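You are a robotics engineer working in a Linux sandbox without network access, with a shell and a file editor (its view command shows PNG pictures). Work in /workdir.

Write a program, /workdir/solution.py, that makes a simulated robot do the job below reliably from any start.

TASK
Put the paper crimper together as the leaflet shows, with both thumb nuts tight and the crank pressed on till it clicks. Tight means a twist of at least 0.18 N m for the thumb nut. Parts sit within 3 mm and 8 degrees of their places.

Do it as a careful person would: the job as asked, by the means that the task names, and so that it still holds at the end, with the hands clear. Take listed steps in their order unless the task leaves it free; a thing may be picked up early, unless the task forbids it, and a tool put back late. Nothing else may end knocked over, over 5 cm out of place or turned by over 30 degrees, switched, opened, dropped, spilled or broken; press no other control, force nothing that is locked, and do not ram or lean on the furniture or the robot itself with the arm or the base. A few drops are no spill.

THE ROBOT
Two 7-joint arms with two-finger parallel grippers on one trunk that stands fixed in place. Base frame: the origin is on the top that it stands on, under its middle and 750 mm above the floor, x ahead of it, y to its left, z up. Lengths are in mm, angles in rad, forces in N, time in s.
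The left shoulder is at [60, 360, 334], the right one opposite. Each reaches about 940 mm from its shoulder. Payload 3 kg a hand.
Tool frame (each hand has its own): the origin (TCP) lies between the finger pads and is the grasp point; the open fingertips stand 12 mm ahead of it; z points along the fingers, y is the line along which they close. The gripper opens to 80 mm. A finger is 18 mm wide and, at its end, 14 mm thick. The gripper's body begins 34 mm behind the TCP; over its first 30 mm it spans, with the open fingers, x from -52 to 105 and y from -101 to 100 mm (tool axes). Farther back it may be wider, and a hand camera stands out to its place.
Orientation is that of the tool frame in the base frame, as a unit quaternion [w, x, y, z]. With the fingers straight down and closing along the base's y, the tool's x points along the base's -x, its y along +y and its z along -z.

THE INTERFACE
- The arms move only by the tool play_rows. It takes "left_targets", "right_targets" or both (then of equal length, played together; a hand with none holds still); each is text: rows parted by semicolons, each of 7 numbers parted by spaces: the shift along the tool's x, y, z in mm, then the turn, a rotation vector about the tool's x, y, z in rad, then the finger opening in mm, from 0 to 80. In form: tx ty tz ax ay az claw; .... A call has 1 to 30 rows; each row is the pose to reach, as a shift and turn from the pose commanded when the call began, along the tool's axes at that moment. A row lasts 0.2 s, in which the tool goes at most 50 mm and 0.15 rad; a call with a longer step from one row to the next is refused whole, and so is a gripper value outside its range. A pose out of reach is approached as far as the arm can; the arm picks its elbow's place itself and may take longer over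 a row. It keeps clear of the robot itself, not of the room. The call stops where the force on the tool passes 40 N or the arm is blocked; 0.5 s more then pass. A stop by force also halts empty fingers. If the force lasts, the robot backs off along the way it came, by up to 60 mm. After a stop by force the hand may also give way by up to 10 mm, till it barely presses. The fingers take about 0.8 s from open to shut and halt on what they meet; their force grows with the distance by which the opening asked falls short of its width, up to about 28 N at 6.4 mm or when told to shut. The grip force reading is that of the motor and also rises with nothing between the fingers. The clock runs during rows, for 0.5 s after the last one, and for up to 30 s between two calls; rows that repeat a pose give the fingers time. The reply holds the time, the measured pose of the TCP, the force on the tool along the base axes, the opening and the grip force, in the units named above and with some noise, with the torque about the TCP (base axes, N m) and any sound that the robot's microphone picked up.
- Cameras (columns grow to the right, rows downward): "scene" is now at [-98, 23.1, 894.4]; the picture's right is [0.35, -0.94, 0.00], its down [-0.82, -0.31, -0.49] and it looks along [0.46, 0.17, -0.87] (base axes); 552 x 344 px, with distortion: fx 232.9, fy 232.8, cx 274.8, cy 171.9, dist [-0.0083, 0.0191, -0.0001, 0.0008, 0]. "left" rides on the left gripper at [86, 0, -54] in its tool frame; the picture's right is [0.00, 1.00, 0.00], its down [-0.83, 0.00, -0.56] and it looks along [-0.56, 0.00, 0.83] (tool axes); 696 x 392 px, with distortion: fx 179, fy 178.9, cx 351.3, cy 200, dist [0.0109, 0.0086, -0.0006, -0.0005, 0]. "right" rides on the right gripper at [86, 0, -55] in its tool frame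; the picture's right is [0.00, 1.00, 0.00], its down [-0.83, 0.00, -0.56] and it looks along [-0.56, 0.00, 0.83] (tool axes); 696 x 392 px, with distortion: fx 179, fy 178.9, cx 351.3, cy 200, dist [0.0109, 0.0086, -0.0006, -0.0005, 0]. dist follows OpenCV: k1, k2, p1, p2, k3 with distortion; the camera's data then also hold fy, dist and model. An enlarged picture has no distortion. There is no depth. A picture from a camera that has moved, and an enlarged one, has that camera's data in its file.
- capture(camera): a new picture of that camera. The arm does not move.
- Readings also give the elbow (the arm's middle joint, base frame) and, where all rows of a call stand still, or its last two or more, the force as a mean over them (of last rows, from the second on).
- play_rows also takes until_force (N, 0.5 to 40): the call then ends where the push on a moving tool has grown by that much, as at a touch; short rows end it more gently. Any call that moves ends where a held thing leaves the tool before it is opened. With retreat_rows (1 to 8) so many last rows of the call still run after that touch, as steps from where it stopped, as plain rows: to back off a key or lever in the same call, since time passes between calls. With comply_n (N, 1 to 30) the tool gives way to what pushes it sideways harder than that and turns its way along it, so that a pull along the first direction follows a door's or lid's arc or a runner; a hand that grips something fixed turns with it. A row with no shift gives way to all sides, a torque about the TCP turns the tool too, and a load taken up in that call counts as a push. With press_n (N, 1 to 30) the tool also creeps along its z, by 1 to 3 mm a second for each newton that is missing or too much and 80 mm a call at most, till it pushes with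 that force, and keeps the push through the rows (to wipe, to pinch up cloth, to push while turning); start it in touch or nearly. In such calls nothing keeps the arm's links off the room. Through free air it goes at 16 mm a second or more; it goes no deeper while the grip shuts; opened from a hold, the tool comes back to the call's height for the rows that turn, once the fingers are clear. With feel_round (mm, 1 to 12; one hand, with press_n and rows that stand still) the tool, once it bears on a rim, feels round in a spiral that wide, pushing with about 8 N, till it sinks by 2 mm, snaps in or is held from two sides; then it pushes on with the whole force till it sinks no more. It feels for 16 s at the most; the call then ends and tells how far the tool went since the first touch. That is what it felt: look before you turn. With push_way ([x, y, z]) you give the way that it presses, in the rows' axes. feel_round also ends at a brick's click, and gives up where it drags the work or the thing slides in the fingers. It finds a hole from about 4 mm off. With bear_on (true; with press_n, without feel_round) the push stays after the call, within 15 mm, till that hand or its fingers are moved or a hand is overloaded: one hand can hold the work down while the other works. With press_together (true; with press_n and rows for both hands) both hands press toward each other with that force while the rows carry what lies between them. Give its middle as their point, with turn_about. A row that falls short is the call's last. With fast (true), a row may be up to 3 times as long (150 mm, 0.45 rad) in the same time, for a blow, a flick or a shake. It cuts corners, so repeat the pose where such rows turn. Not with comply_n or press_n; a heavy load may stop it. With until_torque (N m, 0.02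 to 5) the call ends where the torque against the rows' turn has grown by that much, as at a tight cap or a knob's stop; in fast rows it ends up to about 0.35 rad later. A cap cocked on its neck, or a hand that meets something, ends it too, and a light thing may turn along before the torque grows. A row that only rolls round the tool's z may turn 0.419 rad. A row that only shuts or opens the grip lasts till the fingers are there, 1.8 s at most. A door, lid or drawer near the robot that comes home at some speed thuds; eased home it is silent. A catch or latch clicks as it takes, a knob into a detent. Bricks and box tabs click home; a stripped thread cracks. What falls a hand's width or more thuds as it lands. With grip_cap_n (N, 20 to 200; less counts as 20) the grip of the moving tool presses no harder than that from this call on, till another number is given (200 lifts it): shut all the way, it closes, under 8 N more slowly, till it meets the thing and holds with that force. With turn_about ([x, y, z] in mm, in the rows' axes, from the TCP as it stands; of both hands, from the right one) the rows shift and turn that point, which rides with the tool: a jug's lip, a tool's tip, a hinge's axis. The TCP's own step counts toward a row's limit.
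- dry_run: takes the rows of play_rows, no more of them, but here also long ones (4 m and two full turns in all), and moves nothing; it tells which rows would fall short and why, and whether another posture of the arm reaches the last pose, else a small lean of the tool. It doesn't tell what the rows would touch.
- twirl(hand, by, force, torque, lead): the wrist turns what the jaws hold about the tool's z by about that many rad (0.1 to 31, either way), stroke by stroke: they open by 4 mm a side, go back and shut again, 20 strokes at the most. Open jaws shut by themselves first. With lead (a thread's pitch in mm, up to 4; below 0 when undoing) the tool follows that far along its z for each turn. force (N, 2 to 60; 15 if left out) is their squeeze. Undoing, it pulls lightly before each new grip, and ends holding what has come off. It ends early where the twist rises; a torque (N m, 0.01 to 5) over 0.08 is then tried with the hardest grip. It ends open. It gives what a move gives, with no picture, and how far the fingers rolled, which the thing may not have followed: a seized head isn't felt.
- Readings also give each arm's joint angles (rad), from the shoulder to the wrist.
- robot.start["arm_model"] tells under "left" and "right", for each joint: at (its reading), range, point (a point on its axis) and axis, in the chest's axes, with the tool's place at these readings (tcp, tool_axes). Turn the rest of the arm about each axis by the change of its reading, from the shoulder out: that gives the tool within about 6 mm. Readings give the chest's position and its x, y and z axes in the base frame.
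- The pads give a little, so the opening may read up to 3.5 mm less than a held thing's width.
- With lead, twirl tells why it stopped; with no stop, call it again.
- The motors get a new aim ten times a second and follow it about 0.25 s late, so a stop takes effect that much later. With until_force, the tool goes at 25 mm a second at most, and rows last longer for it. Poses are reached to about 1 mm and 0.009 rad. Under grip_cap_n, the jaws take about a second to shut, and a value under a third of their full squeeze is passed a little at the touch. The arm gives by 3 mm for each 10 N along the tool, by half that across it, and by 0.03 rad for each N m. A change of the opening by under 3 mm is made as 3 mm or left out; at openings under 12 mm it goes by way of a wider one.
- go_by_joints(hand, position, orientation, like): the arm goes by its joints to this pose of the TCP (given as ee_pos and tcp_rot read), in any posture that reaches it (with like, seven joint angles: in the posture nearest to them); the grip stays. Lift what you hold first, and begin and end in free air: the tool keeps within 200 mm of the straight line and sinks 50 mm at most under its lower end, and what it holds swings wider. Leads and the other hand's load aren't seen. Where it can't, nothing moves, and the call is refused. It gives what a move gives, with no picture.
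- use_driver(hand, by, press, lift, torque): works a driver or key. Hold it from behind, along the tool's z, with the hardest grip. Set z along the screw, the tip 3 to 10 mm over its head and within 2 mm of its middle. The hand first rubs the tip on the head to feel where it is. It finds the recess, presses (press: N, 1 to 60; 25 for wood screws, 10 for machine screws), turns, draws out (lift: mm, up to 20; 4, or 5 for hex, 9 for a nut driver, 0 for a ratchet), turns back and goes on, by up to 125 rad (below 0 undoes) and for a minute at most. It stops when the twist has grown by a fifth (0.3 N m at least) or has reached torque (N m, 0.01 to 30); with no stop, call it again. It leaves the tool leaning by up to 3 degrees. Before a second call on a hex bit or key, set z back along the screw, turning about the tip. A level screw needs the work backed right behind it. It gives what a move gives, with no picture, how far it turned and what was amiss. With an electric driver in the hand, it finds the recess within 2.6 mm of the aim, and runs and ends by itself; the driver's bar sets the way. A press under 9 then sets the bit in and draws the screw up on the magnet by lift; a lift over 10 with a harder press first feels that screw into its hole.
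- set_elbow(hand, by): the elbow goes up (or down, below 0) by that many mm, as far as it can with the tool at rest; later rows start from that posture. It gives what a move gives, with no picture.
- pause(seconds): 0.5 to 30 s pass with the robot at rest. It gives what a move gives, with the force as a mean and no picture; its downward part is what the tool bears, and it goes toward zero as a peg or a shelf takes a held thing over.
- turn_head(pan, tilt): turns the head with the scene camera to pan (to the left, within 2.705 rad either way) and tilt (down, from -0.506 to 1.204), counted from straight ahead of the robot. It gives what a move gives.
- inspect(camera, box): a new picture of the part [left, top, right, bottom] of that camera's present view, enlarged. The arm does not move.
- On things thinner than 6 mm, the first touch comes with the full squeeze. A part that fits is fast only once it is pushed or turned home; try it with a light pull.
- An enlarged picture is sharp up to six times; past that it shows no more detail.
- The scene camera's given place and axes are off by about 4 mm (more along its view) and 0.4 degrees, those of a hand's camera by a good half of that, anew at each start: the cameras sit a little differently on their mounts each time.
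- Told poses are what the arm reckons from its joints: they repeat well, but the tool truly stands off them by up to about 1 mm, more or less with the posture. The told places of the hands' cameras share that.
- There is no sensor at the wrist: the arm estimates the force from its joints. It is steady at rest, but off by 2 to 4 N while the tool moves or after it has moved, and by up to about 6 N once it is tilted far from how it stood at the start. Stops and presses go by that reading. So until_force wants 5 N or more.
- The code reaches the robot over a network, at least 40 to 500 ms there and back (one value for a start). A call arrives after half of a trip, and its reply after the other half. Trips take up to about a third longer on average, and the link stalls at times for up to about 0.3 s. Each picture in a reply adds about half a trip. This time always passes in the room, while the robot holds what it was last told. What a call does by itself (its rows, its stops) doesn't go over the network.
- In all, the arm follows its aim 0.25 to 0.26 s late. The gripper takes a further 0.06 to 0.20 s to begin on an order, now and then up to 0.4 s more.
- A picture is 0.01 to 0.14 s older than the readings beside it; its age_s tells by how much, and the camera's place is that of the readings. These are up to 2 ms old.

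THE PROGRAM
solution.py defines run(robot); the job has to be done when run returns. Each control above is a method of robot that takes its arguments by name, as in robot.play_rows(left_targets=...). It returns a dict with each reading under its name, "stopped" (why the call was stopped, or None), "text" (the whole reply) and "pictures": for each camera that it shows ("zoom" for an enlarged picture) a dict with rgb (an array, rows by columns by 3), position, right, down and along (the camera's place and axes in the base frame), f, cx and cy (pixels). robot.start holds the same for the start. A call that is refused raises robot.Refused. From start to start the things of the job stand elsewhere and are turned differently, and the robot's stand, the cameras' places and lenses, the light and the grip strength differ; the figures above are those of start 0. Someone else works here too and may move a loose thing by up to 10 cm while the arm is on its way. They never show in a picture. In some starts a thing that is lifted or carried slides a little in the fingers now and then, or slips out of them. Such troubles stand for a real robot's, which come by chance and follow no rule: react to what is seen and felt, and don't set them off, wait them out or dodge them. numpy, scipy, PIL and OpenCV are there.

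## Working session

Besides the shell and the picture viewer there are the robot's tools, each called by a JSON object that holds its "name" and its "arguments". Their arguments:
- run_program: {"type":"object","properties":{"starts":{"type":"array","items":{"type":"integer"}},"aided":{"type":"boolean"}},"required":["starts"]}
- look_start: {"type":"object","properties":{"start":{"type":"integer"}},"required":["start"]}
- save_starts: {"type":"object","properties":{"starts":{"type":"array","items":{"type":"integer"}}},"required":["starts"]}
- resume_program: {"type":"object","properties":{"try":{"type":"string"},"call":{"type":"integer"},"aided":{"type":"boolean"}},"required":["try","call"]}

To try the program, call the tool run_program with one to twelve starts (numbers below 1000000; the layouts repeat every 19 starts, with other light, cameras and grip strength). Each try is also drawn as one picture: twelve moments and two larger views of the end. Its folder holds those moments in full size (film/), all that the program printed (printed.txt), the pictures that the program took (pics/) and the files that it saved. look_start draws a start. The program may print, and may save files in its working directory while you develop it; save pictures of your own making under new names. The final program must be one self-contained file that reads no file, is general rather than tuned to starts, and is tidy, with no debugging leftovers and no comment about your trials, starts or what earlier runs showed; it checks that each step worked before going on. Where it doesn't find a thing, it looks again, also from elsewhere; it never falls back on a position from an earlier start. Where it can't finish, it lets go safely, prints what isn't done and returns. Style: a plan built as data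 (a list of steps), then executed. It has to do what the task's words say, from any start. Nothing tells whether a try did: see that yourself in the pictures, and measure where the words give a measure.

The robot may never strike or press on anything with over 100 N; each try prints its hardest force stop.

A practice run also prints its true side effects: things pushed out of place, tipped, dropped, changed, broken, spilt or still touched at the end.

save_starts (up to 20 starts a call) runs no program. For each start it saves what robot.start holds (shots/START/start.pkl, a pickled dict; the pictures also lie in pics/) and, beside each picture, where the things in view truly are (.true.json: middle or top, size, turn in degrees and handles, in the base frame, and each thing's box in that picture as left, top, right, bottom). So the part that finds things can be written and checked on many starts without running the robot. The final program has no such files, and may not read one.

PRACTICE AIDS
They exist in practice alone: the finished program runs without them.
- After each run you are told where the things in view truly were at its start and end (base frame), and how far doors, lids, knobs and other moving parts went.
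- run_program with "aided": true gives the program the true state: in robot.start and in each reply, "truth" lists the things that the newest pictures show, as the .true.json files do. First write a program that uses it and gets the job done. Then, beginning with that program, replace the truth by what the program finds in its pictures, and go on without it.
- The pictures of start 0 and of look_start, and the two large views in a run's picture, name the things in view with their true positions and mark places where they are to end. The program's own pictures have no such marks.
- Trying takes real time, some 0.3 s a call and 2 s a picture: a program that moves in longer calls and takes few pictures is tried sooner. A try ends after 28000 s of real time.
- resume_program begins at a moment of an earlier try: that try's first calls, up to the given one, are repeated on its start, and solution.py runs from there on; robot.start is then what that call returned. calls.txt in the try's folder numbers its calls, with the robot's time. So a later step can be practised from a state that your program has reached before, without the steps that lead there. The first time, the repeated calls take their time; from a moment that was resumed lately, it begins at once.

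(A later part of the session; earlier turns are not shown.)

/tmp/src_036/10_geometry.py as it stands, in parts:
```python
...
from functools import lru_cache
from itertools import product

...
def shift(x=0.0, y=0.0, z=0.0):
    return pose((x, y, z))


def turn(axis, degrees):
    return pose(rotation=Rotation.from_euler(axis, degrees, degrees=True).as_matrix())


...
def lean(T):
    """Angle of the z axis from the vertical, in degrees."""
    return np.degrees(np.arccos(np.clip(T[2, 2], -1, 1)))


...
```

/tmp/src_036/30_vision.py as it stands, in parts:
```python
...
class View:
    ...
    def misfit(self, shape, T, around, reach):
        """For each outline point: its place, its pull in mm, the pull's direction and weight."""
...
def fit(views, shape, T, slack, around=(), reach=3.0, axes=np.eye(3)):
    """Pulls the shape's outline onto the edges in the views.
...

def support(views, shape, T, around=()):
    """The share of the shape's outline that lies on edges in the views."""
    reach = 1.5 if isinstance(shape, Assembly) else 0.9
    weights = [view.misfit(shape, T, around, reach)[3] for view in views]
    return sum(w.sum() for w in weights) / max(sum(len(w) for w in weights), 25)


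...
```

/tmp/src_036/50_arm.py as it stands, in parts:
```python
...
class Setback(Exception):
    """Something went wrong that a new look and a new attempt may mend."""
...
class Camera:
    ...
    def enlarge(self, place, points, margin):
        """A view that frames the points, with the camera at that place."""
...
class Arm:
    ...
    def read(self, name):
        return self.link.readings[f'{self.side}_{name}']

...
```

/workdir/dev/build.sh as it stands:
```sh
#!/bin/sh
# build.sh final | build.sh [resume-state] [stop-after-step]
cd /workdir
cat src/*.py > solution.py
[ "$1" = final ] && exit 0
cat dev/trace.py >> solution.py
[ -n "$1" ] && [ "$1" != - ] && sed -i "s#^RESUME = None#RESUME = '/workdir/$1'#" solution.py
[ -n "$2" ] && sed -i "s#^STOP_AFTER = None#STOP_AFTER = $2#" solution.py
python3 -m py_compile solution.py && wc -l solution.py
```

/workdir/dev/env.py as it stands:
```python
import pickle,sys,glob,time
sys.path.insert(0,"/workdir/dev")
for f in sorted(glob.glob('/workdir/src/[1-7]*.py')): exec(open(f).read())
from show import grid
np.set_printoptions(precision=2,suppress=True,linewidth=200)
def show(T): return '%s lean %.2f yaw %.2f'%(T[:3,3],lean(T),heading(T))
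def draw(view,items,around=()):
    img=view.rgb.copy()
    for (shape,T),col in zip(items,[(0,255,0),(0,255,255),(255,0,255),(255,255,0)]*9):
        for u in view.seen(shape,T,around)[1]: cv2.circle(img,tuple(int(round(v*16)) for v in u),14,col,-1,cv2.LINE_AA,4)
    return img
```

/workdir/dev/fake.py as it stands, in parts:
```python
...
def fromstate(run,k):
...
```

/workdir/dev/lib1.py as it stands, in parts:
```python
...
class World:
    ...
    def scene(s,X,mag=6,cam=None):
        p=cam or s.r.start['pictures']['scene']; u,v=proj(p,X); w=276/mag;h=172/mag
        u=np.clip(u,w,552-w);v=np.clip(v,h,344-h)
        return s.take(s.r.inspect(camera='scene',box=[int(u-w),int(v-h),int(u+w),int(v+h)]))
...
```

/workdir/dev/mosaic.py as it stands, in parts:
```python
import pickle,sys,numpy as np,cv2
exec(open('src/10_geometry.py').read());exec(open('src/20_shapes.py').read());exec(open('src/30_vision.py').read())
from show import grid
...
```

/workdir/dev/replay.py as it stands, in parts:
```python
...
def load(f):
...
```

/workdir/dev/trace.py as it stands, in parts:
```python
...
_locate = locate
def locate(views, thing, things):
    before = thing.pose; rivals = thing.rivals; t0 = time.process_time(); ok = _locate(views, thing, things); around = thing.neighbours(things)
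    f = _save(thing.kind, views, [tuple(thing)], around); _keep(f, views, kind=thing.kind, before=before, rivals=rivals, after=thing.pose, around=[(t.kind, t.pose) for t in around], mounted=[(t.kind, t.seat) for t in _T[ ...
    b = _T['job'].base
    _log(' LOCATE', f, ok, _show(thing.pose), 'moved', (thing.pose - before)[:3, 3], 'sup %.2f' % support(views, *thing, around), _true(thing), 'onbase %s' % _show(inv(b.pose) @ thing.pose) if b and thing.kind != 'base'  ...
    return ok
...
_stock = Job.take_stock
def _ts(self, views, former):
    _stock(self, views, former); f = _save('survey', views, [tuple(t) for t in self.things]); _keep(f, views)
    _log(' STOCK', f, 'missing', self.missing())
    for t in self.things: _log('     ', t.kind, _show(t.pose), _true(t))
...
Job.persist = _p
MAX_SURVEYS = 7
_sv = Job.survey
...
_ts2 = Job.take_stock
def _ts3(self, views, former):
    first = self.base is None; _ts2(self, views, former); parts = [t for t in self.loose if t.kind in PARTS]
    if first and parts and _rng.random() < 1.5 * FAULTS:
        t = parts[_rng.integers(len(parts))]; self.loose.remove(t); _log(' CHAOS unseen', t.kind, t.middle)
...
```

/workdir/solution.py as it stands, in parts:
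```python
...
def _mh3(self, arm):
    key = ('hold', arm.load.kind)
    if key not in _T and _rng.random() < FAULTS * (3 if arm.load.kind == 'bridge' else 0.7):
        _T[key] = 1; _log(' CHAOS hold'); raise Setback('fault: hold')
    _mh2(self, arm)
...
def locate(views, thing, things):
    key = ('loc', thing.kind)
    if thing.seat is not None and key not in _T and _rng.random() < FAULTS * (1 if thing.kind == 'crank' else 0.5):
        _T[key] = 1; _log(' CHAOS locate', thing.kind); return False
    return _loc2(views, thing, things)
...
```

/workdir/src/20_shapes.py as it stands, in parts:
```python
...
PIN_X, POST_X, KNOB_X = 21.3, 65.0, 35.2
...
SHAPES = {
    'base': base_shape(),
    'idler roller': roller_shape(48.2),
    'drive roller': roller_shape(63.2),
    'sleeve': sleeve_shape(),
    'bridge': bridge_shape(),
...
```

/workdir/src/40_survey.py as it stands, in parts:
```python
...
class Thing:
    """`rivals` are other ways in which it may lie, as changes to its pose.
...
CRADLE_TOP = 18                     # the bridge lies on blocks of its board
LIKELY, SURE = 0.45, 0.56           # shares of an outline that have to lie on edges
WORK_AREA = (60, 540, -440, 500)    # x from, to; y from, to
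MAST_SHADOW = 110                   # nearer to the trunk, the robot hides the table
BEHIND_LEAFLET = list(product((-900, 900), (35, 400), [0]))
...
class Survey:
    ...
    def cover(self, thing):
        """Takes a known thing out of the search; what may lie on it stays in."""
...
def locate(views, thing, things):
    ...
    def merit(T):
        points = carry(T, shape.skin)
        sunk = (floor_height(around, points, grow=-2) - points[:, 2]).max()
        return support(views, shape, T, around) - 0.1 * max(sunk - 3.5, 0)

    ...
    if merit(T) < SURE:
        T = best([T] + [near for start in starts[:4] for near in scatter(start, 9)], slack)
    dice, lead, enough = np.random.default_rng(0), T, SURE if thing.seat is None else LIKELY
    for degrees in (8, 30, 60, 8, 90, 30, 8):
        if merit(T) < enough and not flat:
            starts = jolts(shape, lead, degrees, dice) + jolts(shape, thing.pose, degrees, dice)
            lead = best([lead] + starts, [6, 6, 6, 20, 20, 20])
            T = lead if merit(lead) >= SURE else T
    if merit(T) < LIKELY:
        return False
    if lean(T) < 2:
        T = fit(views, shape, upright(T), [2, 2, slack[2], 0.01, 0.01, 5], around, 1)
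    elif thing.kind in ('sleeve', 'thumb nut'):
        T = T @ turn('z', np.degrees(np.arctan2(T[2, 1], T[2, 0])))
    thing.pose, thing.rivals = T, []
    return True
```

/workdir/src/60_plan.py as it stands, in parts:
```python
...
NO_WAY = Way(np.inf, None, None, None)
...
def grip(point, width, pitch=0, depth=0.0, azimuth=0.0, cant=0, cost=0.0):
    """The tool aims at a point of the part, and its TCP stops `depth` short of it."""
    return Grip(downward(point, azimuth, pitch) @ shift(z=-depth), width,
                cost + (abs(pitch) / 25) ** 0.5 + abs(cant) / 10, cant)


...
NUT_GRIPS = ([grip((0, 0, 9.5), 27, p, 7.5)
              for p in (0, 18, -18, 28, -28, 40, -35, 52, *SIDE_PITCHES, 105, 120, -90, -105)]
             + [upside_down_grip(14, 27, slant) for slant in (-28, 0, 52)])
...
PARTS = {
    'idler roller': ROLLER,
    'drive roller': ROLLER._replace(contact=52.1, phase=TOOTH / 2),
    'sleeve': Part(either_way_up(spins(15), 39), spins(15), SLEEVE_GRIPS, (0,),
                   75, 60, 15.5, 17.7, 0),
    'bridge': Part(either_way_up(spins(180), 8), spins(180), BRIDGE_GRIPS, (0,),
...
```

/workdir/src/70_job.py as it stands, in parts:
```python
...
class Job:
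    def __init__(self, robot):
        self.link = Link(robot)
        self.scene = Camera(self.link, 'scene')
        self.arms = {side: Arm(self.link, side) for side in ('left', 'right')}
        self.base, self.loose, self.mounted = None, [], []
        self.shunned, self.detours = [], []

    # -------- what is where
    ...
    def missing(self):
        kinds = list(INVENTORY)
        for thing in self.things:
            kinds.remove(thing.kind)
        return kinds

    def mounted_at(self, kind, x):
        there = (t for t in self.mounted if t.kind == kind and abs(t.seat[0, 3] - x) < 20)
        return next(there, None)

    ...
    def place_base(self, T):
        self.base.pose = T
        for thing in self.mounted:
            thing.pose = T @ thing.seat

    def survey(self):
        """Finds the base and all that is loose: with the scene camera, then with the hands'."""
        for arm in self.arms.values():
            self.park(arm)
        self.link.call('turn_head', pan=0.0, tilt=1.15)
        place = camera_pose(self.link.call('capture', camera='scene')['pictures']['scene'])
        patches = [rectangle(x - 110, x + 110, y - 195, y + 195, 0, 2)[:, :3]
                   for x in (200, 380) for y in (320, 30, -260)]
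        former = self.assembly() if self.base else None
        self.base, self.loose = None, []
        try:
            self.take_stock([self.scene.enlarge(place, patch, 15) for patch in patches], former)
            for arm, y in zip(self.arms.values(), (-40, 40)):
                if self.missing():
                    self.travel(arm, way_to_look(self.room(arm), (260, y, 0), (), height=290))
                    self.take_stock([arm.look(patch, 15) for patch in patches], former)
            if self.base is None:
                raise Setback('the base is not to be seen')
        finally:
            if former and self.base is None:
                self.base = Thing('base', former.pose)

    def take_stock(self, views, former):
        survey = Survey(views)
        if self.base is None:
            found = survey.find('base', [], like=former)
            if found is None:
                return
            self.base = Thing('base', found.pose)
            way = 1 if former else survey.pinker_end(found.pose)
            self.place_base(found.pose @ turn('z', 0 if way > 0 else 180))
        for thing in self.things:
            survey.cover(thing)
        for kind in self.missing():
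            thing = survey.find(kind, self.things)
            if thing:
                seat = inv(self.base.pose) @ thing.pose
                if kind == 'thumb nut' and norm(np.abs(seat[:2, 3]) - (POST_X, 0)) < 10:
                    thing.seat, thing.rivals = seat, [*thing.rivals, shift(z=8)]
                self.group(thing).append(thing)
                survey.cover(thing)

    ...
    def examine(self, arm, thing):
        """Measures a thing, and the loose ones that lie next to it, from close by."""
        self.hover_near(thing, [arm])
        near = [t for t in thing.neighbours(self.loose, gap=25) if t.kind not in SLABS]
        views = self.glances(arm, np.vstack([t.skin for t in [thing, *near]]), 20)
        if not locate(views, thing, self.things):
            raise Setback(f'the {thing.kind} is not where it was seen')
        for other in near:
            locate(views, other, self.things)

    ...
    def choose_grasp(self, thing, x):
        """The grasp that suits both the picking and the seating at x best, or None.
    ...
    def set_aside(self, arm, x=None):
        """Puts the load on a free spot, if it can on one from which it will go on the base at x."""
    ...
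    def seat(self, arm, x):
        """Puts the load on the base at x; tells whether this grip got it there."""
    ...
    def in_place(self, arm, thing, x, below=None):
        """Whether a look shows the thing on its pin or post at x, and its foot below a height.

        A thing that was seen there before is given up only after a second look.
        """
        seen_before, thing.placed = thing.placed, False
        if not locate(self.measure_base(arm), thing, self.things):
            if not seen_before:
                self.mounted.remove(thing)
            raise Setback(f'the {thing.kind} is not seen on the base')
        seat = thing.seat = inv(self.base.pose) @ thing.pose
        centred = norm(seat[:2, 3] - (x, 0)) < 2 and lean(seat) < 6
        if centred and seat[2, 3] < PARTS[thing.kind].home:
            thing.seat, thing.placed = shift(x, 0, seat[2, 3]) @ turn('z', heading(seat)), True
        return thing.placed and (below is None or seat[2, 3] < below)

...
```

```bash
cd /workdir && cat > dev/t42.py <<'EOF'
import pickle,numpy as np
rows=pickle.load(open('/tmp/a.pk','rb'))+pickle.load(open('/tmp/b.pk','rb'))
c=0.33
for k,run,f,ln,tl,w0,n0,w1,n1,z in rows:
    if tl>100 or ln>100:
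        print(k,run,f,round(ln),tl,'flip gain %.3f'%(((w1-c*n1)-(w0-c*n0))/max(n0,n1)), 'ratio %.2f'%((w1-c*n1)/(w0-c*n0)))
EOF
python3 dev/t42.py; python3 -c "
import cv2,numpy as np
h=[cv2.imread('runs/'+f+'_held.jpg') for f in ('031_start16/o051','035_start24/o056','031_start17/o049','037_start16/o053')]
cv2.imwrite('dev/out.jpg',np.vstack([np.hstack(h[:2]),np.hstack(h[2:])]))"
```

```text
LOCATE 036_start47 o042_thumb_nut 178 180 flip gain -0.066 ratio 0.80
LOCATE 038_start19 o058_thumb_nut 39 141 flip gain 0.053 ratio 1.19
HOLD 038_start19 o060_held 0 179 flip gain 0.168 ratio 1.93
LOCATE 038_start19 o062_thumb_nut 0 180 flip gain 0.102 ratio 1.69
LOCATE 038_start19 o063_thumb_nut 3 180 flip gain 0.144 ratio 1.75
HOLD 038_start19 o065_held 2 178 flip gain 0.217 ratio 2.22
LOCATE 038_start19 o067_thumb_nut 0 179 flip gain 0.116 ratio 1.78
LOCATE 032_start19 o051_thumb_nut 91 121 flip gain -0.011 ratio 0.88
LOCATE 032_start19 o054_thumb_nut 91 121 flip gain -0.002 ratio 0.98
LOCATE 035_start30 o052_thumb_nut 179 180 flip gain -0.038 ratio 0.89
LOCATE 035_start30 o054_thumb_nut 178 180 flip gain -0.030 ratio 0.91
LOCATE 035_start30 o056_thumb_nut 178 180 flip gain -0.039 ratio 0.89
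LOCATE 035_start30 o058_thumb_nut 178 180 flip gain -0.032 ratio 0.91
LOCATE 035_start30 o060_thumb_nut 178 180 flip gain -0.047 ratio 0.87
LOCATE 035_start30 o062_thumb_nut 178 180 flip gain -0.043 ratio 0.88
LOCATE 035_start30 o064_thumb_nut 179 180 flip gain -0.032 ratio 0.90
```

View /workdir/dev/out.jpg

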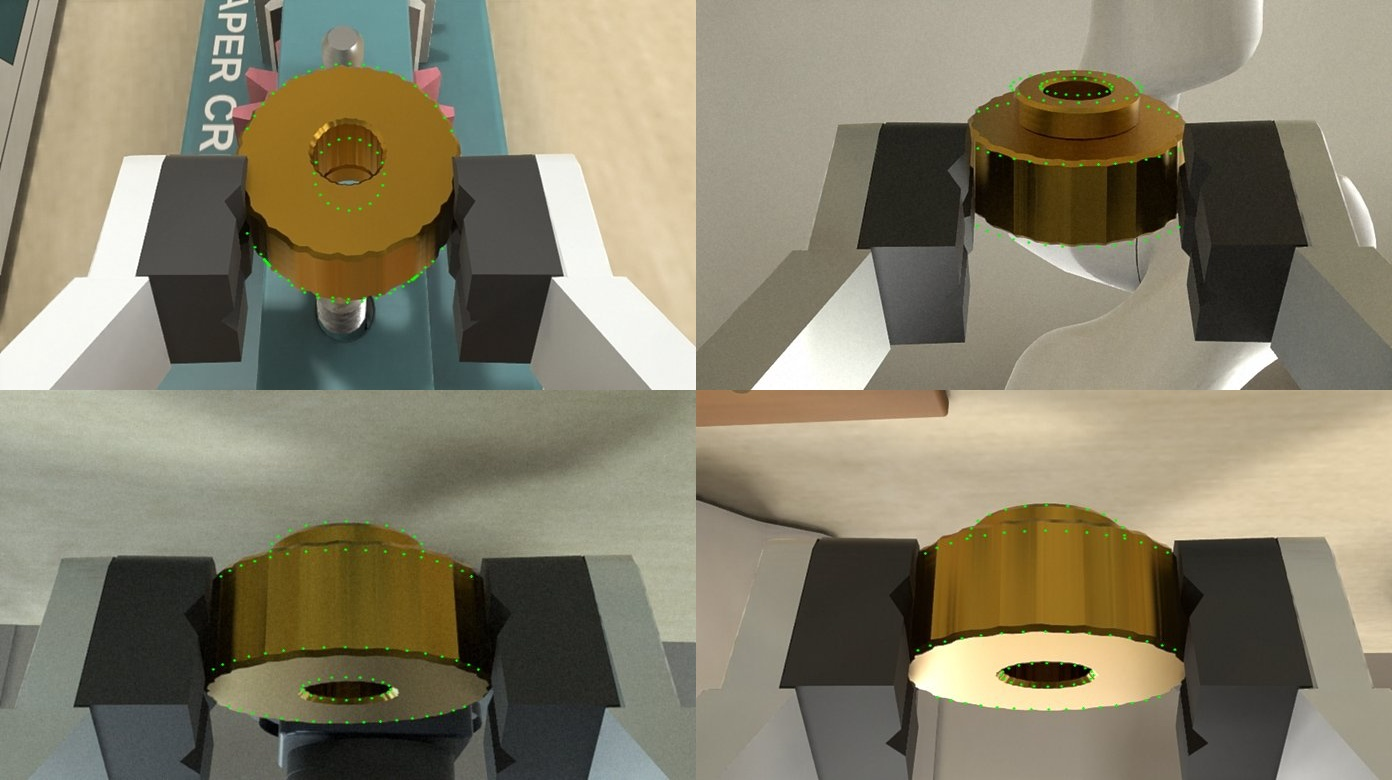

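```bash
cd /workdir && for r in runs/03[5-8]_*; do n=$(grep -c "not where it was seen" $r/trace.txt); [ $n -gt 0 ] && { echo $r; grep -B4 "not where it was seen" $r/trace.txt | grep "LOCATE.*False\|CHAOS" | cut -c1-200; }; done; grep -n "SETBACK\|CHAOS" runs/038_start19/trace.txt | head
```

```text
runs/035_start1
 LOCATE o013_drive_roller False [169.41  99.9   -0.21] lean 0.6 yaw 14.3 moved [0. 0. 0.] sup 0.02 mid [169.1  99.9  31.4] TRUE [121.0, 54.0, 32.0] yaw -65.0 tilt 0  10.1s
runs/035_start10
 LOCATE o049_thumb_nut False [310.26  63.15  -0.19] lean 0.4 yaw 0.0 moved [0. 0. 0.] sup 0.03 mid [310.2  63.2   6.9] TRUE [281.0, 60.0, 70.0] yaw 86.0 tilt 0  9.4s
 LOCATE o051_thumb_nut False [310.31  63.14  -0.19] lean 0.6 yaw 0.0 moved [0. 0. 0.] sup 0.04 mid [310.2  63.1   6.9] TRUE [281.0, 60.0, 70.0] yaw 86.0 tilt 0  9.8s
 LOCATE o053_thumb_nut False [310.28  63.14  -0.19] lean 0.5 yaw 0.0 moved [0. 0. 0.] sup 0.03 mid [310.2  63.1   6.9] TRUE [281.0, 60.0, 70.0] yaw 86.0 tilt 0  9.7s
 LOCATE o055_thumb_nut False [310.25  63.12  -0.19] lean 0.4 yaw 0.0 moved [0. 0. 0.] sup 0.03 mid [310.2  63.1   6.9] TRUE [281.0, 60.0, 70.0] yaw 86.0 tilt 0  9.4s
 LOCATE o057_thumb_nut False [310.27  63.13  -0.19] lean 0.4 yaw 0.0 moved [0. 0. 0.] sup 0.03 mid [310.2  63.1   6.9] TRUE [281.0, 60.0, 70.0] yaw 86.0 tilt 0  9.2s
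 LOCATE o059_thumb_nut False [310.28  63.1   -0.19] lean 0.5 yaw 0.0 moved [0. 0. 0.] sup 0.03 mid [310.2  63.1   6.9] TRUE [281.0, 60.0, 70.0] yaw 86.0 tilt 0  9.2s
 LOCATE o061_thumb_nut False [310.34  63.11  -0.19] lean 0.7 yaw 0.0 moved [0. 0. 0.] sup 0.02 mid [310.3  63.1   6.9] TRUE [281.0, 60.0, 70.0] yaw 86.0 tilt 0  8.7s
runs/035_start5
 LOCATE o063_crank False [  52.18 -178.49    4.54] lean 28.9 yaw 82.8 moved [0. 0. 0.] sup 0.08 mid [  55.3 -152.1   17.2] TRUE [44.0, -116.0, 9.0] yaw 59.0 tilt 90  9.3s
runs/037_start15
 LOCATE o008_idler_roller False [380.9   35.11  42.01] lean 151.7 yaw -4.0 moved [0. 0. 0.] sup 0.12 mid [369.5  34.7  20.8] TRUE [379.0, 34.0, 24.0] yaw 4.0 tilt 0 onbase [ 5.38 78.22 42.87] lean 151
151: CHAOS locate sleeve
152: SETBACK the sleeve is not seen on the base
172: CHAOS unseen sleeve [208.87 -28.76  25.14]
323: SETBACK the fingers did not close on the thumb nut
361: SETBACK the thumb nut is no longer in the hand
428: CHAOS locate thumb nut
429: SETBACK the thumb nut is not seen on the base
448: CHAOS unseen thumb nut [328.35 -37.14  16.15]
582: SETBACK the thumb nut is no longer in the hand
677: SETBACK the left arm finds no way
```

```bash
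cd /workdir && cp -r src /tmp/src_038 && python3 - <<'EOF'
import re
def sub(f, a, b):
    s=open(f).read(); assert s.count(a)==1, (f,a,s.count(a)); open(f,'w').write(s.replace(a,b))
sub('src/10_geometry.py','from itertools import product','from itertools import combinations, product')
sub('src/30_vision.py','''def support(views, shape, T, around=()):
    """The share of the shape's outline that lies on edges in the views."""
    reach = 1.5 if isinstance(shape, Assembly) else 0.9
    weights = [view.misfit(shape, T, around, reach)[3] for view in views]
    return sum(w.sum() for w in weights) / max(sum(len(w) for w in weights), 25)
''','''def hits(views, shape, T, around):
    """How well each point of the shape's outline lies on an edge in the views, from 0 to 1."""
    reach = 1.5 if isinstance(shape, Assembly) else 0.9
    return np.concatenate([view.misfit(shape, T, around, reach)[3] for view in views])


def support(views, shape, T, around=()):
    """The share of the shape's outline that lies on edges in the views."""
    weights = hits(views, shape, T, around)
    return weights.sum() / max(len(weights), 25)
''')
sub('src/40_survey.py','''LIKELY, SURE = 0.45, 0.56           # shares of an outline that have to lie on edges
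''','''LIKELY, SURE = 0.45, 0.56           # shares of an outline that have to lie on edges
CHANCE = 0.33                       # the share that does so in a wrong pose
''')
sub('src/40_survey.py','''def locate(views, thing, things):''','''def true_way_up(views, T, around):
    """A nut's wheel fits either way up; its boss and its bore tell which it is."""
    nut = SHAPES['thumb nut']
    over = fit(views, nut, T @ shift(z=19.1) @ turn('x', 180), [2, 2, 2, 6, 6, 10], around, 2)
    as_is, turned = ((hits(views, nut, P, around) - CHANCE).sum() for P in (T, over))
    return over if turned > as_is + 5 else T


def locate(views, thing, things):''')
sub('src/40_survey.py','''    if merit(T) < LIKELY:
        return False
''','''    if thing.kind == 'thumb nut':
        T = true_way_up(views, T, around)
    if merit(T) < LIKELY:
        return False
''')
sub('src/70_job.py','''        self.shunned, self.detours = [], []
''','''        self.shunned, self.detours = [], []     # ways and grips that have not worked
        self.misseen, self.overlooked = [], []  # loose and mounted things that a close look missed
''')
sub('src/70_job.py','''        """Finds the base and all that is loose: with the scene camera, then with the hands'."""
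''','''        """Finds the base and all that is loose: with the scene camera, then with the hands'.

        What the scene camera has shown twice in vain is left to the hands' cameras. A part that
        was overlooked on the base and turns up nowhere else is to be looked for there again.
        """
''')
sub('src/70_job.py','''        self.base, self.loose = None, []
        try:
            self.take_stock([self.scene.enlarge(place, patch, 15) for patch in patches], former)
''','''        mirages = [a for a, b in combinations(self.misseen, 2) if norm(a.middle - b.middle) < 10]
        self.base, self.loose = None, []
        try:
            self.take_stock([self.scene.enlarge(place, p, 15) for p in patches], former, mirages)
''')
sub('src/70_job.py','''                self.base = Thing('base', former.pose)

    def take_stock(self, views, former):''','''                self.base = Thing('base', former.pose)
        while self.overlooked:
            thing = self.overlooked.pop()
            if thing.kind in self.missing() and not self.mounted_at(thing.kind, thing.seat[0, 3]):
                self.mounted.append(thing)
                self.place_base(self.base.pose)

    def take_stock(self, views, former, mirages=()):''')
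sub('src/70_job.py','''        for thing in self.things:
            survey.cover(thing)
''','''        for thing in [*self.things, *mirages]:
            survey.cover(thing)
''')
sub('src/70_job.py','''                if kind == 'thumb nut' and norm(np.abs(seat[:2, 3]) - (POST_X, 0)) < 10:
''','''                if kind in PARTS and (np.abs(seat[:2, 3]) < (POST_X + 10, 10)).all():
''')
sub('src/70_job.py','''        if not locate(views, thing, self.things):
            raise Setback(f'the {thing.kind} is not where it was seen')
''','''        if not locate(views, thing, self.things):
            self.misseen.append(thing)
            raise Setback(f'the {thing.kind} is not where it was seen')
''')
sub('src/70_job.py','''                self.mounted.remove(thing)
            raise Setback''','''                self.mounted.remove(thing)
                self.overlooked.append(thing)
            raise Setback''')
sub('dev/trace.py','''def _ts(self, views, former):
    _stock(self, views, former);''','''def _ts(self, views, former, *m):
    _stock(self, views, former, *m);''')
sub('dev/trace.py','''def _ts3(self, views, former):
    first = self.base is None; _ts2(self, views, former);''','''def _ts3(self, views, former, *m):
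    first = self.base is None; _ts2(self, views, former, *m);''')
EOF
cat > dev/t43.py <<'EOF'
exec(open('/workdir/dev/replay.py').read())
for f in ('038_start19/o058','038_start19/o062','038_start19/o063','038_start19/o067','036_start47/o042','035_start30/o052','031_start9/o036','029_start2/o048'):
    d=load('/workdir/runs/'+f+'_thumb_nut.pkl'); t=Thing('thumb nut',d['before']); t.rivals=d['rivals']
    if d['before'][2,3]>50: t.seat=np.eye(4)
    ok=locate(d['views'],t,d['around']); print(f,ok,show(t.pose),t.middle)
EOF
python3 dev/t43.py
```

```text
038_start19/o058 True [315.79   1.35  18.27] lean 139.64 yaw 167.34 [311.34   2.35  12.9 ]
038_start19/o062 True [252.53  21.09  77.32] lean 179.58 yaw -78.51 [252.54  21.03  70.27]
038_start19/o063 True [252.77  20.8   76.63] lean 177.74 yaw 20.14 [253.03  20.9   69.59]
038_start19/o067 True [254.05  21.42  77.28] lean 178.50 yaw -28.28 [254.21  21.34  70.23]
036_start47/o042 True [ 327.03 -303.11   12.93] lean 177.89 yaw -63.87 [ 327.14 -303.34    5.89]
035_start30/o052 True [375.97  57.29  13.61] lean 178.44 yaw 12.99 [376.16  57.33   6.56]
031_start9/o036 True [309.86 109.17  69.69] lean 2.59 yaw -2.43 [309.55 109.19  76.73]
029_start2/o048 True [313.8  102.65  69.63] lean 2.81 yaw 0.12 [313.45 102.65  76.67]
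```

```bash
cd /workdir && python3 - <<'EOF'
import pickle
s=pickle.load(open('runs/038_start19/state_11.pkl','rb'))
print([(m[0],m[4]) for m in s['mounted']], s['n'])
m=s['mounted'][-1]; s['mounted'][-1]=(*m[:4],False)
pickle.dump(s,open('dev/state_flip.pkl','wb'))
EOF
sh dev/build.sh dev/state_flip.pkl 11; grep -n "^FAULTS\|^CHAOS\|^BASE_CHAOS\|^RESUME\|^STOP" solution.py; sed -n 594,599p runs/038_start19/calls.txt | cut -c1-150
```

```text
[('idler roller', True), ('drive roller', True), ('sleeve', True), ('sleeve', True), ('bridge', True), ('thumb nut', True), ('thumb nut', True)] 596
2191 solution.py
2016:RESUME = '/workdir/dev/state_flip.pkl'
2017:STOP_AFTER = 11
2150:CHAOS = 0
2151:BASE_CHAOS = 0
2165:FAULTS = 0
594 897.2 s inspect
595 898.5 s play_rows
596 898.7 s inspect
597 903.0 s play_rows
598 906.8 s go_by_joints
599 910.2 s go_by_joints
```

{"name": "resume_program", "arguments": {"try": "038_start19", "call": 596, "aided": true}}

```text
start 19: the program ran to its end; ended at 1214 s after 210 calls; force stops 1, the hardest at 40 N; side effects: crimp nut on the floor; picture: runs/039_start19/film.png
truly, at the start (base frame, mm): crimper base middle [254.0, 84.0, 38.0], turned -89.0 degrees; idler roller middle [185.0, 380.0, 30.0], turned -47.0 degrees; drive roller middle [179.0, 261.0, 38.0], turned -5.0 degrees; spacer sleeve middle [224.0, -71.0, 26.0], turned -101.0 degrees; spacer sleeve middle [212.0, -29.0, 26.0], turned 135.0 degrees; bridge plate middle [310.0, 295.0, 22.0], turned -90.0 degrees; thumb nut middle [281.0, -192.0, 13.0], turned 120.0 degrees; thumb nut middle [332.0, -41.0, 13.0], turned 94.0 degrees; crank middle [275.0, -92.0, 15.0], turned -111.0 degrees; orange middle [647.0, -526.0, 106.0], turned -41.0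 degrees; glue nozzle middle [480.0, -345.0, 169.0], turned to 120.0 degrees (shut 0.0, open 120.0); glue bottle collar middle [480.0, -345.0, 150.0], turned -128.0 degrees; orange middle [674.0, -591.0, 164.0], turned -90.0 degrees; crimper leaflet middle [494.0, 100.0, 133.0], turned -90.0 degrees; one-petal cone middle [710.0, -370.0, 6.0], its own corners [[694.0, -359.0, 13.0], [692.0, -381.0, 11.0], [726.0, -372.0, 2.0], [727.0, -369.0, 2.0]], 84% lying open; narrow two-petal cone middle [710.0, -310.0, 7.0], its own corners [[684.0, -315.0, 15.0], [684.0, -317.0, 9.0], [709.0, -336.0, 11.0], [723.0, -296.0, 4.0]], 100% lying open
truly, at the end (base frame, mm): crimper base middle [233.0, 72.0, 38.0], turned -68.0 degrees; idler roller middle [225.0, 92.0, 41.0], turned -63.0 degrees; drive roller middle [241.0, 53.0, 49.0], turned -60.0 degrees; spacer sleeve middle [209.0, 131.0, 36.0], turned -105.0 degrees; spacer sleeve middle [256.0, 13.0, 36.0], turned 149.0 degrees; bridge plate middle [310.0, 295.0, 22.0], turned -90.0 degrees; thumb nut middle [283.0, -200.0, 13.0], turned 127.0 degrees; thumb nut middle [-271.0, -582.0, -743.0], turned 178.0 degrees; crank middle [208.0, -99.0, 15.0], turned -109.0 degrees; crimper leaflet middle [494.0, 100.0, 133.0], turned -90.0 degrees; fittings board middle [265.0, -115.0, 12.0], turned -90.0 degrees; roller board middle [265.0, 295.0, 11.0], turned -90.0 degrees
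truly, parts that move: glue nozzle turns from 0 (shut) to 120 (open) degrees: 120 at the start, 120 to 120 on the way, 120 at the end; thirty second key slides from 0 (shut) to 2 (open) mm: -0 at the start, -0 to -0 on the way, -0 at the end
second thumb nut tight: the base is not where it was
second thumb nut tight: the base is not to be seen
second thumb nut tight: the base is not to be seen
second thumb nut tight: the base is not to be seen
second thumb nut tight: the base is not to be seen
second thumb nut tight: the base is not to be seen
second thumb nut tight: the base is not to be seen
second thumb nut tight: the base is not to be seen
end at 1212.1
```

```bash
cd /workdir && cat dev/fake.py; cat dev/t40.py; grep -n "REFUSED\|refused" runs/038_start19/trace.txt | head -5 | cut -c1-200; diff <(head -596 runs/038_start19/calls.txt) <(head -596 runs/039_start19/calls.txt) | head
```

```text
exec(open('dev/env.py').read())
FOUND=pickle.load(open('dev/found.pkl','rb')); D=pickle.load(open('dev/survey.pkl','rb'))
TN={'base':'crimper base','leaflet':'crimper leaflet','bridge':'bridge plate','sleeve':'spacer sleeve'}
class Fake:
    class Refused(Exception): pass
    def __init__(s,n): s.start=pickle.load(open(f'shots/{n}/start.pkl','rb'))
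def setq(job,side,q): job.link.readings[side+'_joint angles']=list(q)
def make(n):
    job=Job(Fake(n))
    for k,T,r in FOUND[n]:
        th=Thing(k,T)
        if k=='base': job.base=th; continue
        if k in PARTS:
            t=min([t for t in D[n]['truth'] if t['name']==TN.get(k,k)],key=lambda t:norm(th.middle[:2]-t['centre'][:2]))
            if t['tilt']<2 or k=='bridge':
                th.pose=pose([*t['centre'][:2],t['foot_top_z'][0]])@turn('z',heading(T))
            else:
                z=T[:3,2].copy(); az=np.degrees(np.arctan2(z[1],z[0])); R=turn('z',az)@turn('y',t['tilt'])
                if k not in('sleeve','thumb nut'): R=R@turn('z',heading(inv(R)@T))
                th.pose=pose(t['centre']-carry(R,th.shape.middle))@R
                p=th.skin; th.pose=shift(z=-(p[:,2]-floor_height([Thing(a,b) for a,b,_ in FOUND[n]],p)).min())@th.pose
        job.loose.append(th)
    setq(job,'left',PARKED); setq(job,'right',folded(-.6))
    return job
def fromstate(run,k):
    st=pickle.load(open('runs/%s/state_%02d.pkl'%(run,k),'rb'))
    F=Fake.__new__(Fake); F.start=st['start']; job=Job(F)
    def th(d):
        t=Thing(d[0],d[1]); t.rivals,t.seat=d[2:4]; return t
    job.base=th(st['base']); job.loose=[th(d) for d in st['loose']]; job.mounted=[th(d) for d in st['mounted']]
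    setq(job,'left',PARKED); setq(job,'right',folded(-.6))
    return job
# set_aside planning for each part in hand, in recorded states: t40.py run...
exec(open('dev/fake.py').read())
class Stop(Exception): pass
for run in sys.argv[1:]:
    out=[]
    for k,kind,x in ((3,'idler roller',-PIN_X),(4,'drive roller',PIN_X),(5,'sleeve',-POST_X),(7,'bridge',0),(8,'thumb nut',-POST_X),(12,'crank',PIN_X)):
        try: job=fromstate(run,k)
        except FileNotFoundError: continue
        th=next(t for t in job.loose if t.kind==kind); g=job.choose_grasp(th,x)
        if g is None: out.append(kind+' NOGRASP'); continue
        job.loose.remove(th); arm=g.arm; arm.load,arm.taken_from,arm.hold=th,g.place,inv(g.tool@turn('x',-g.grip.cant))@g.place
        job.link.readings[arm.side+'_width']=g.grip.width-1.5
        job.rise=lambda *a:None
        def travel(arm,way,opening=None): raise Stop(way)
        job.travel=travel; t0=time.time()
        try: job.set_aside(arm)
        except Stop as e:
            w=e.args[0]; out.append('%s %s %.1fs'%(kind[:6],'NOWAY' if w is NO_WAY else '%s c%.1f'%(w.goal[:2,3].round(),w.cost),time.time()-t0))
        except Setback as e: out.append(kind+' '+str(e))
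    print(run,' | '.join(out),flush=True)
45:   refused go_by_joints {'hand': 'right', 'like': [1.29, 0.8, 0.01, 1.45, 0.45, 0.85, -1.61], 'position': [215.32, 361.3, 123.56]} go_by_joints was refused: it found no way there; nothing moved
586:   refused go_by_joints {'hand': 'right', 'like': [-2.55, -0.2, 0.0, 2.15, 0.0, 1.6, 0.0], 'position': [-275.27, -585.22, 369.45]} go_by_joints was refused: it found no way there; nothing moved
39,596c39,596
< 39 65.7 s play_rows
< 40 68.8 s play_rows
< 41 69.6 s play_rows
< 42 70.7 s play_rows
< 43 70.9 s inspect
< 44 72.2 s play_rows
< 45 72.3 s inspect
< 46 75.0 s play_rows
< 47 76.9 s go_by_joints
```

```bash
cd /workdir && cat > dev/t44.py <<'EOF'
exec(open('dev/fake.py').read())
class Stop(Exception): pass
for run in sys.argv[1:]:
  for k,x in ((9,-POST_X),(11,POST_X)):
    try: job=fromstate(run,k)
    except FileNotFoundError: continue
    th=job.mounted_at('thumb nut',x); th.seat=shift(x,0,76.6)@turn('x',180); job.place_base(job.base.pose)
    t0=time.time(); g=job.choose_grasp(th,x)
    if g is None: print(run,k,'NOGRASP'); continue
    gi=[i for i,h in enumerate(NUT_GRIPS) if h is g.grip]
    job.mounted.remove(th); th.seat=None; arm=g.arm; arm.load,arm.taken_from,arm.hold=th,g.place,inv(g.tool)@g.place
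    job.link.readings[arm.side+'_width']=g.grip.width-1.5
    job.rise=lambda *a:None
    def travel(arm,way,opening=None): raise Stop(way)
    job.travel=travel
    try: job.set_aside(arm,x)
    except Stop as e:
        w=e.args[0]; print(run,k,gi,arm.side,'cost %.1f'%g.cost,g.direct,'NOWAY' if w is NO_WAY else '%s c%.1f lean %.0f'%(w.goal[:2,3].round(),w.cost,lean(w.goal@arm.hold)),'%.1fs'%(time.time()-t0),flush=True)
    except Setback as e: print(run,k,str(e))
EOF
export OMP_NUM_THREADS=1; python3 dev/t44.py 038_start19 036_start40 036_start41 036_start46 036_start49 036_start52
```

```text
038_start19 9 [18] right cost 10.5 False [ 290. -235.] c3.4 lean 98 3.5s
038_start19 11 [20] right cost 10.4 False [ 290. -254.] c5.4 lean 98 5.2s
036_start40 9 [20] right cost 10.4 False [170.  76.] c3.8 lean 98 6.8s
036_start40 11 [20] right cost 10.4 False [176.  73.] c3.4 lean 98 2.5s
036_start41 9 [20] right cost 10.4 False [170. 118.] c3.8 lean 98 8.5s
036_start41 11 [20] right cost 10.4 False [191.  73.] c3.4 lean 98 2.9s
036_start46 9 [20] right cost 10.3 False [170. 132.] c3.8 lean 98 2.7s
036_start46 11 [20] right cost 10.4 False [170. 132.] c3.8 lean 98 2.7s
036_start49 9 [18] right cost 10.4 False [ 275. -255.] c6.8 lean 98 4.3s
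036_start49 11 [20] right cost 10.4 False [ 314. -192.] c5.9 lean 98 5.1s
036_start52 9 [18] right cost 10.4 False [170. -71.] c4.4 lean 98 6.5s
036_start52 11 [18] right cost 10.4 False [177. 163.] c3.4 lean 98 2.6s
```

```bash
cd /workdir && sh dev/build.sh && sed -i 's/^FAULTS = 0$/FAULTS = 0.25/; s/^MAX_SURVEYS = 7/MAX_SURVEYS = 14/' solution.py && sed -i "s/FAULTS \* (1 if thing.kind == 'crank' else 0.5)/FAULTS * (2 if thing.kind in ('crank', 'bridge') else 0.6)/; s/FAULTS \* (3 if arm.load.kind == 'bridge' else 0.7)/FAULTS * 0.4/" solution.py && grep -n "^FAULTS\|^CHAOS\|^BASE_CHAOS\|^RESUME\|^STOP\|^MAX_SURV\|FAULTS \*" solution.py; awk 'length>100' src/*.py
```

```text
2191 solution.py
2016:RESUME = None
2017:STOP_AFTER = None
2126:MAX_SURVEYS = 14
2150:CHAOS = 0
2151:BASE_CHAOS = 0
2165:FAULTS = 0.25
2169:    if key not in _T and _rng.random() < FAULTS * 0.4:
2176:    if thing.seat is not None and key not in _T and _rng.random() < FAULTS * (2 if thing.kind in ('crank', 'bridge') else 0.6):
```

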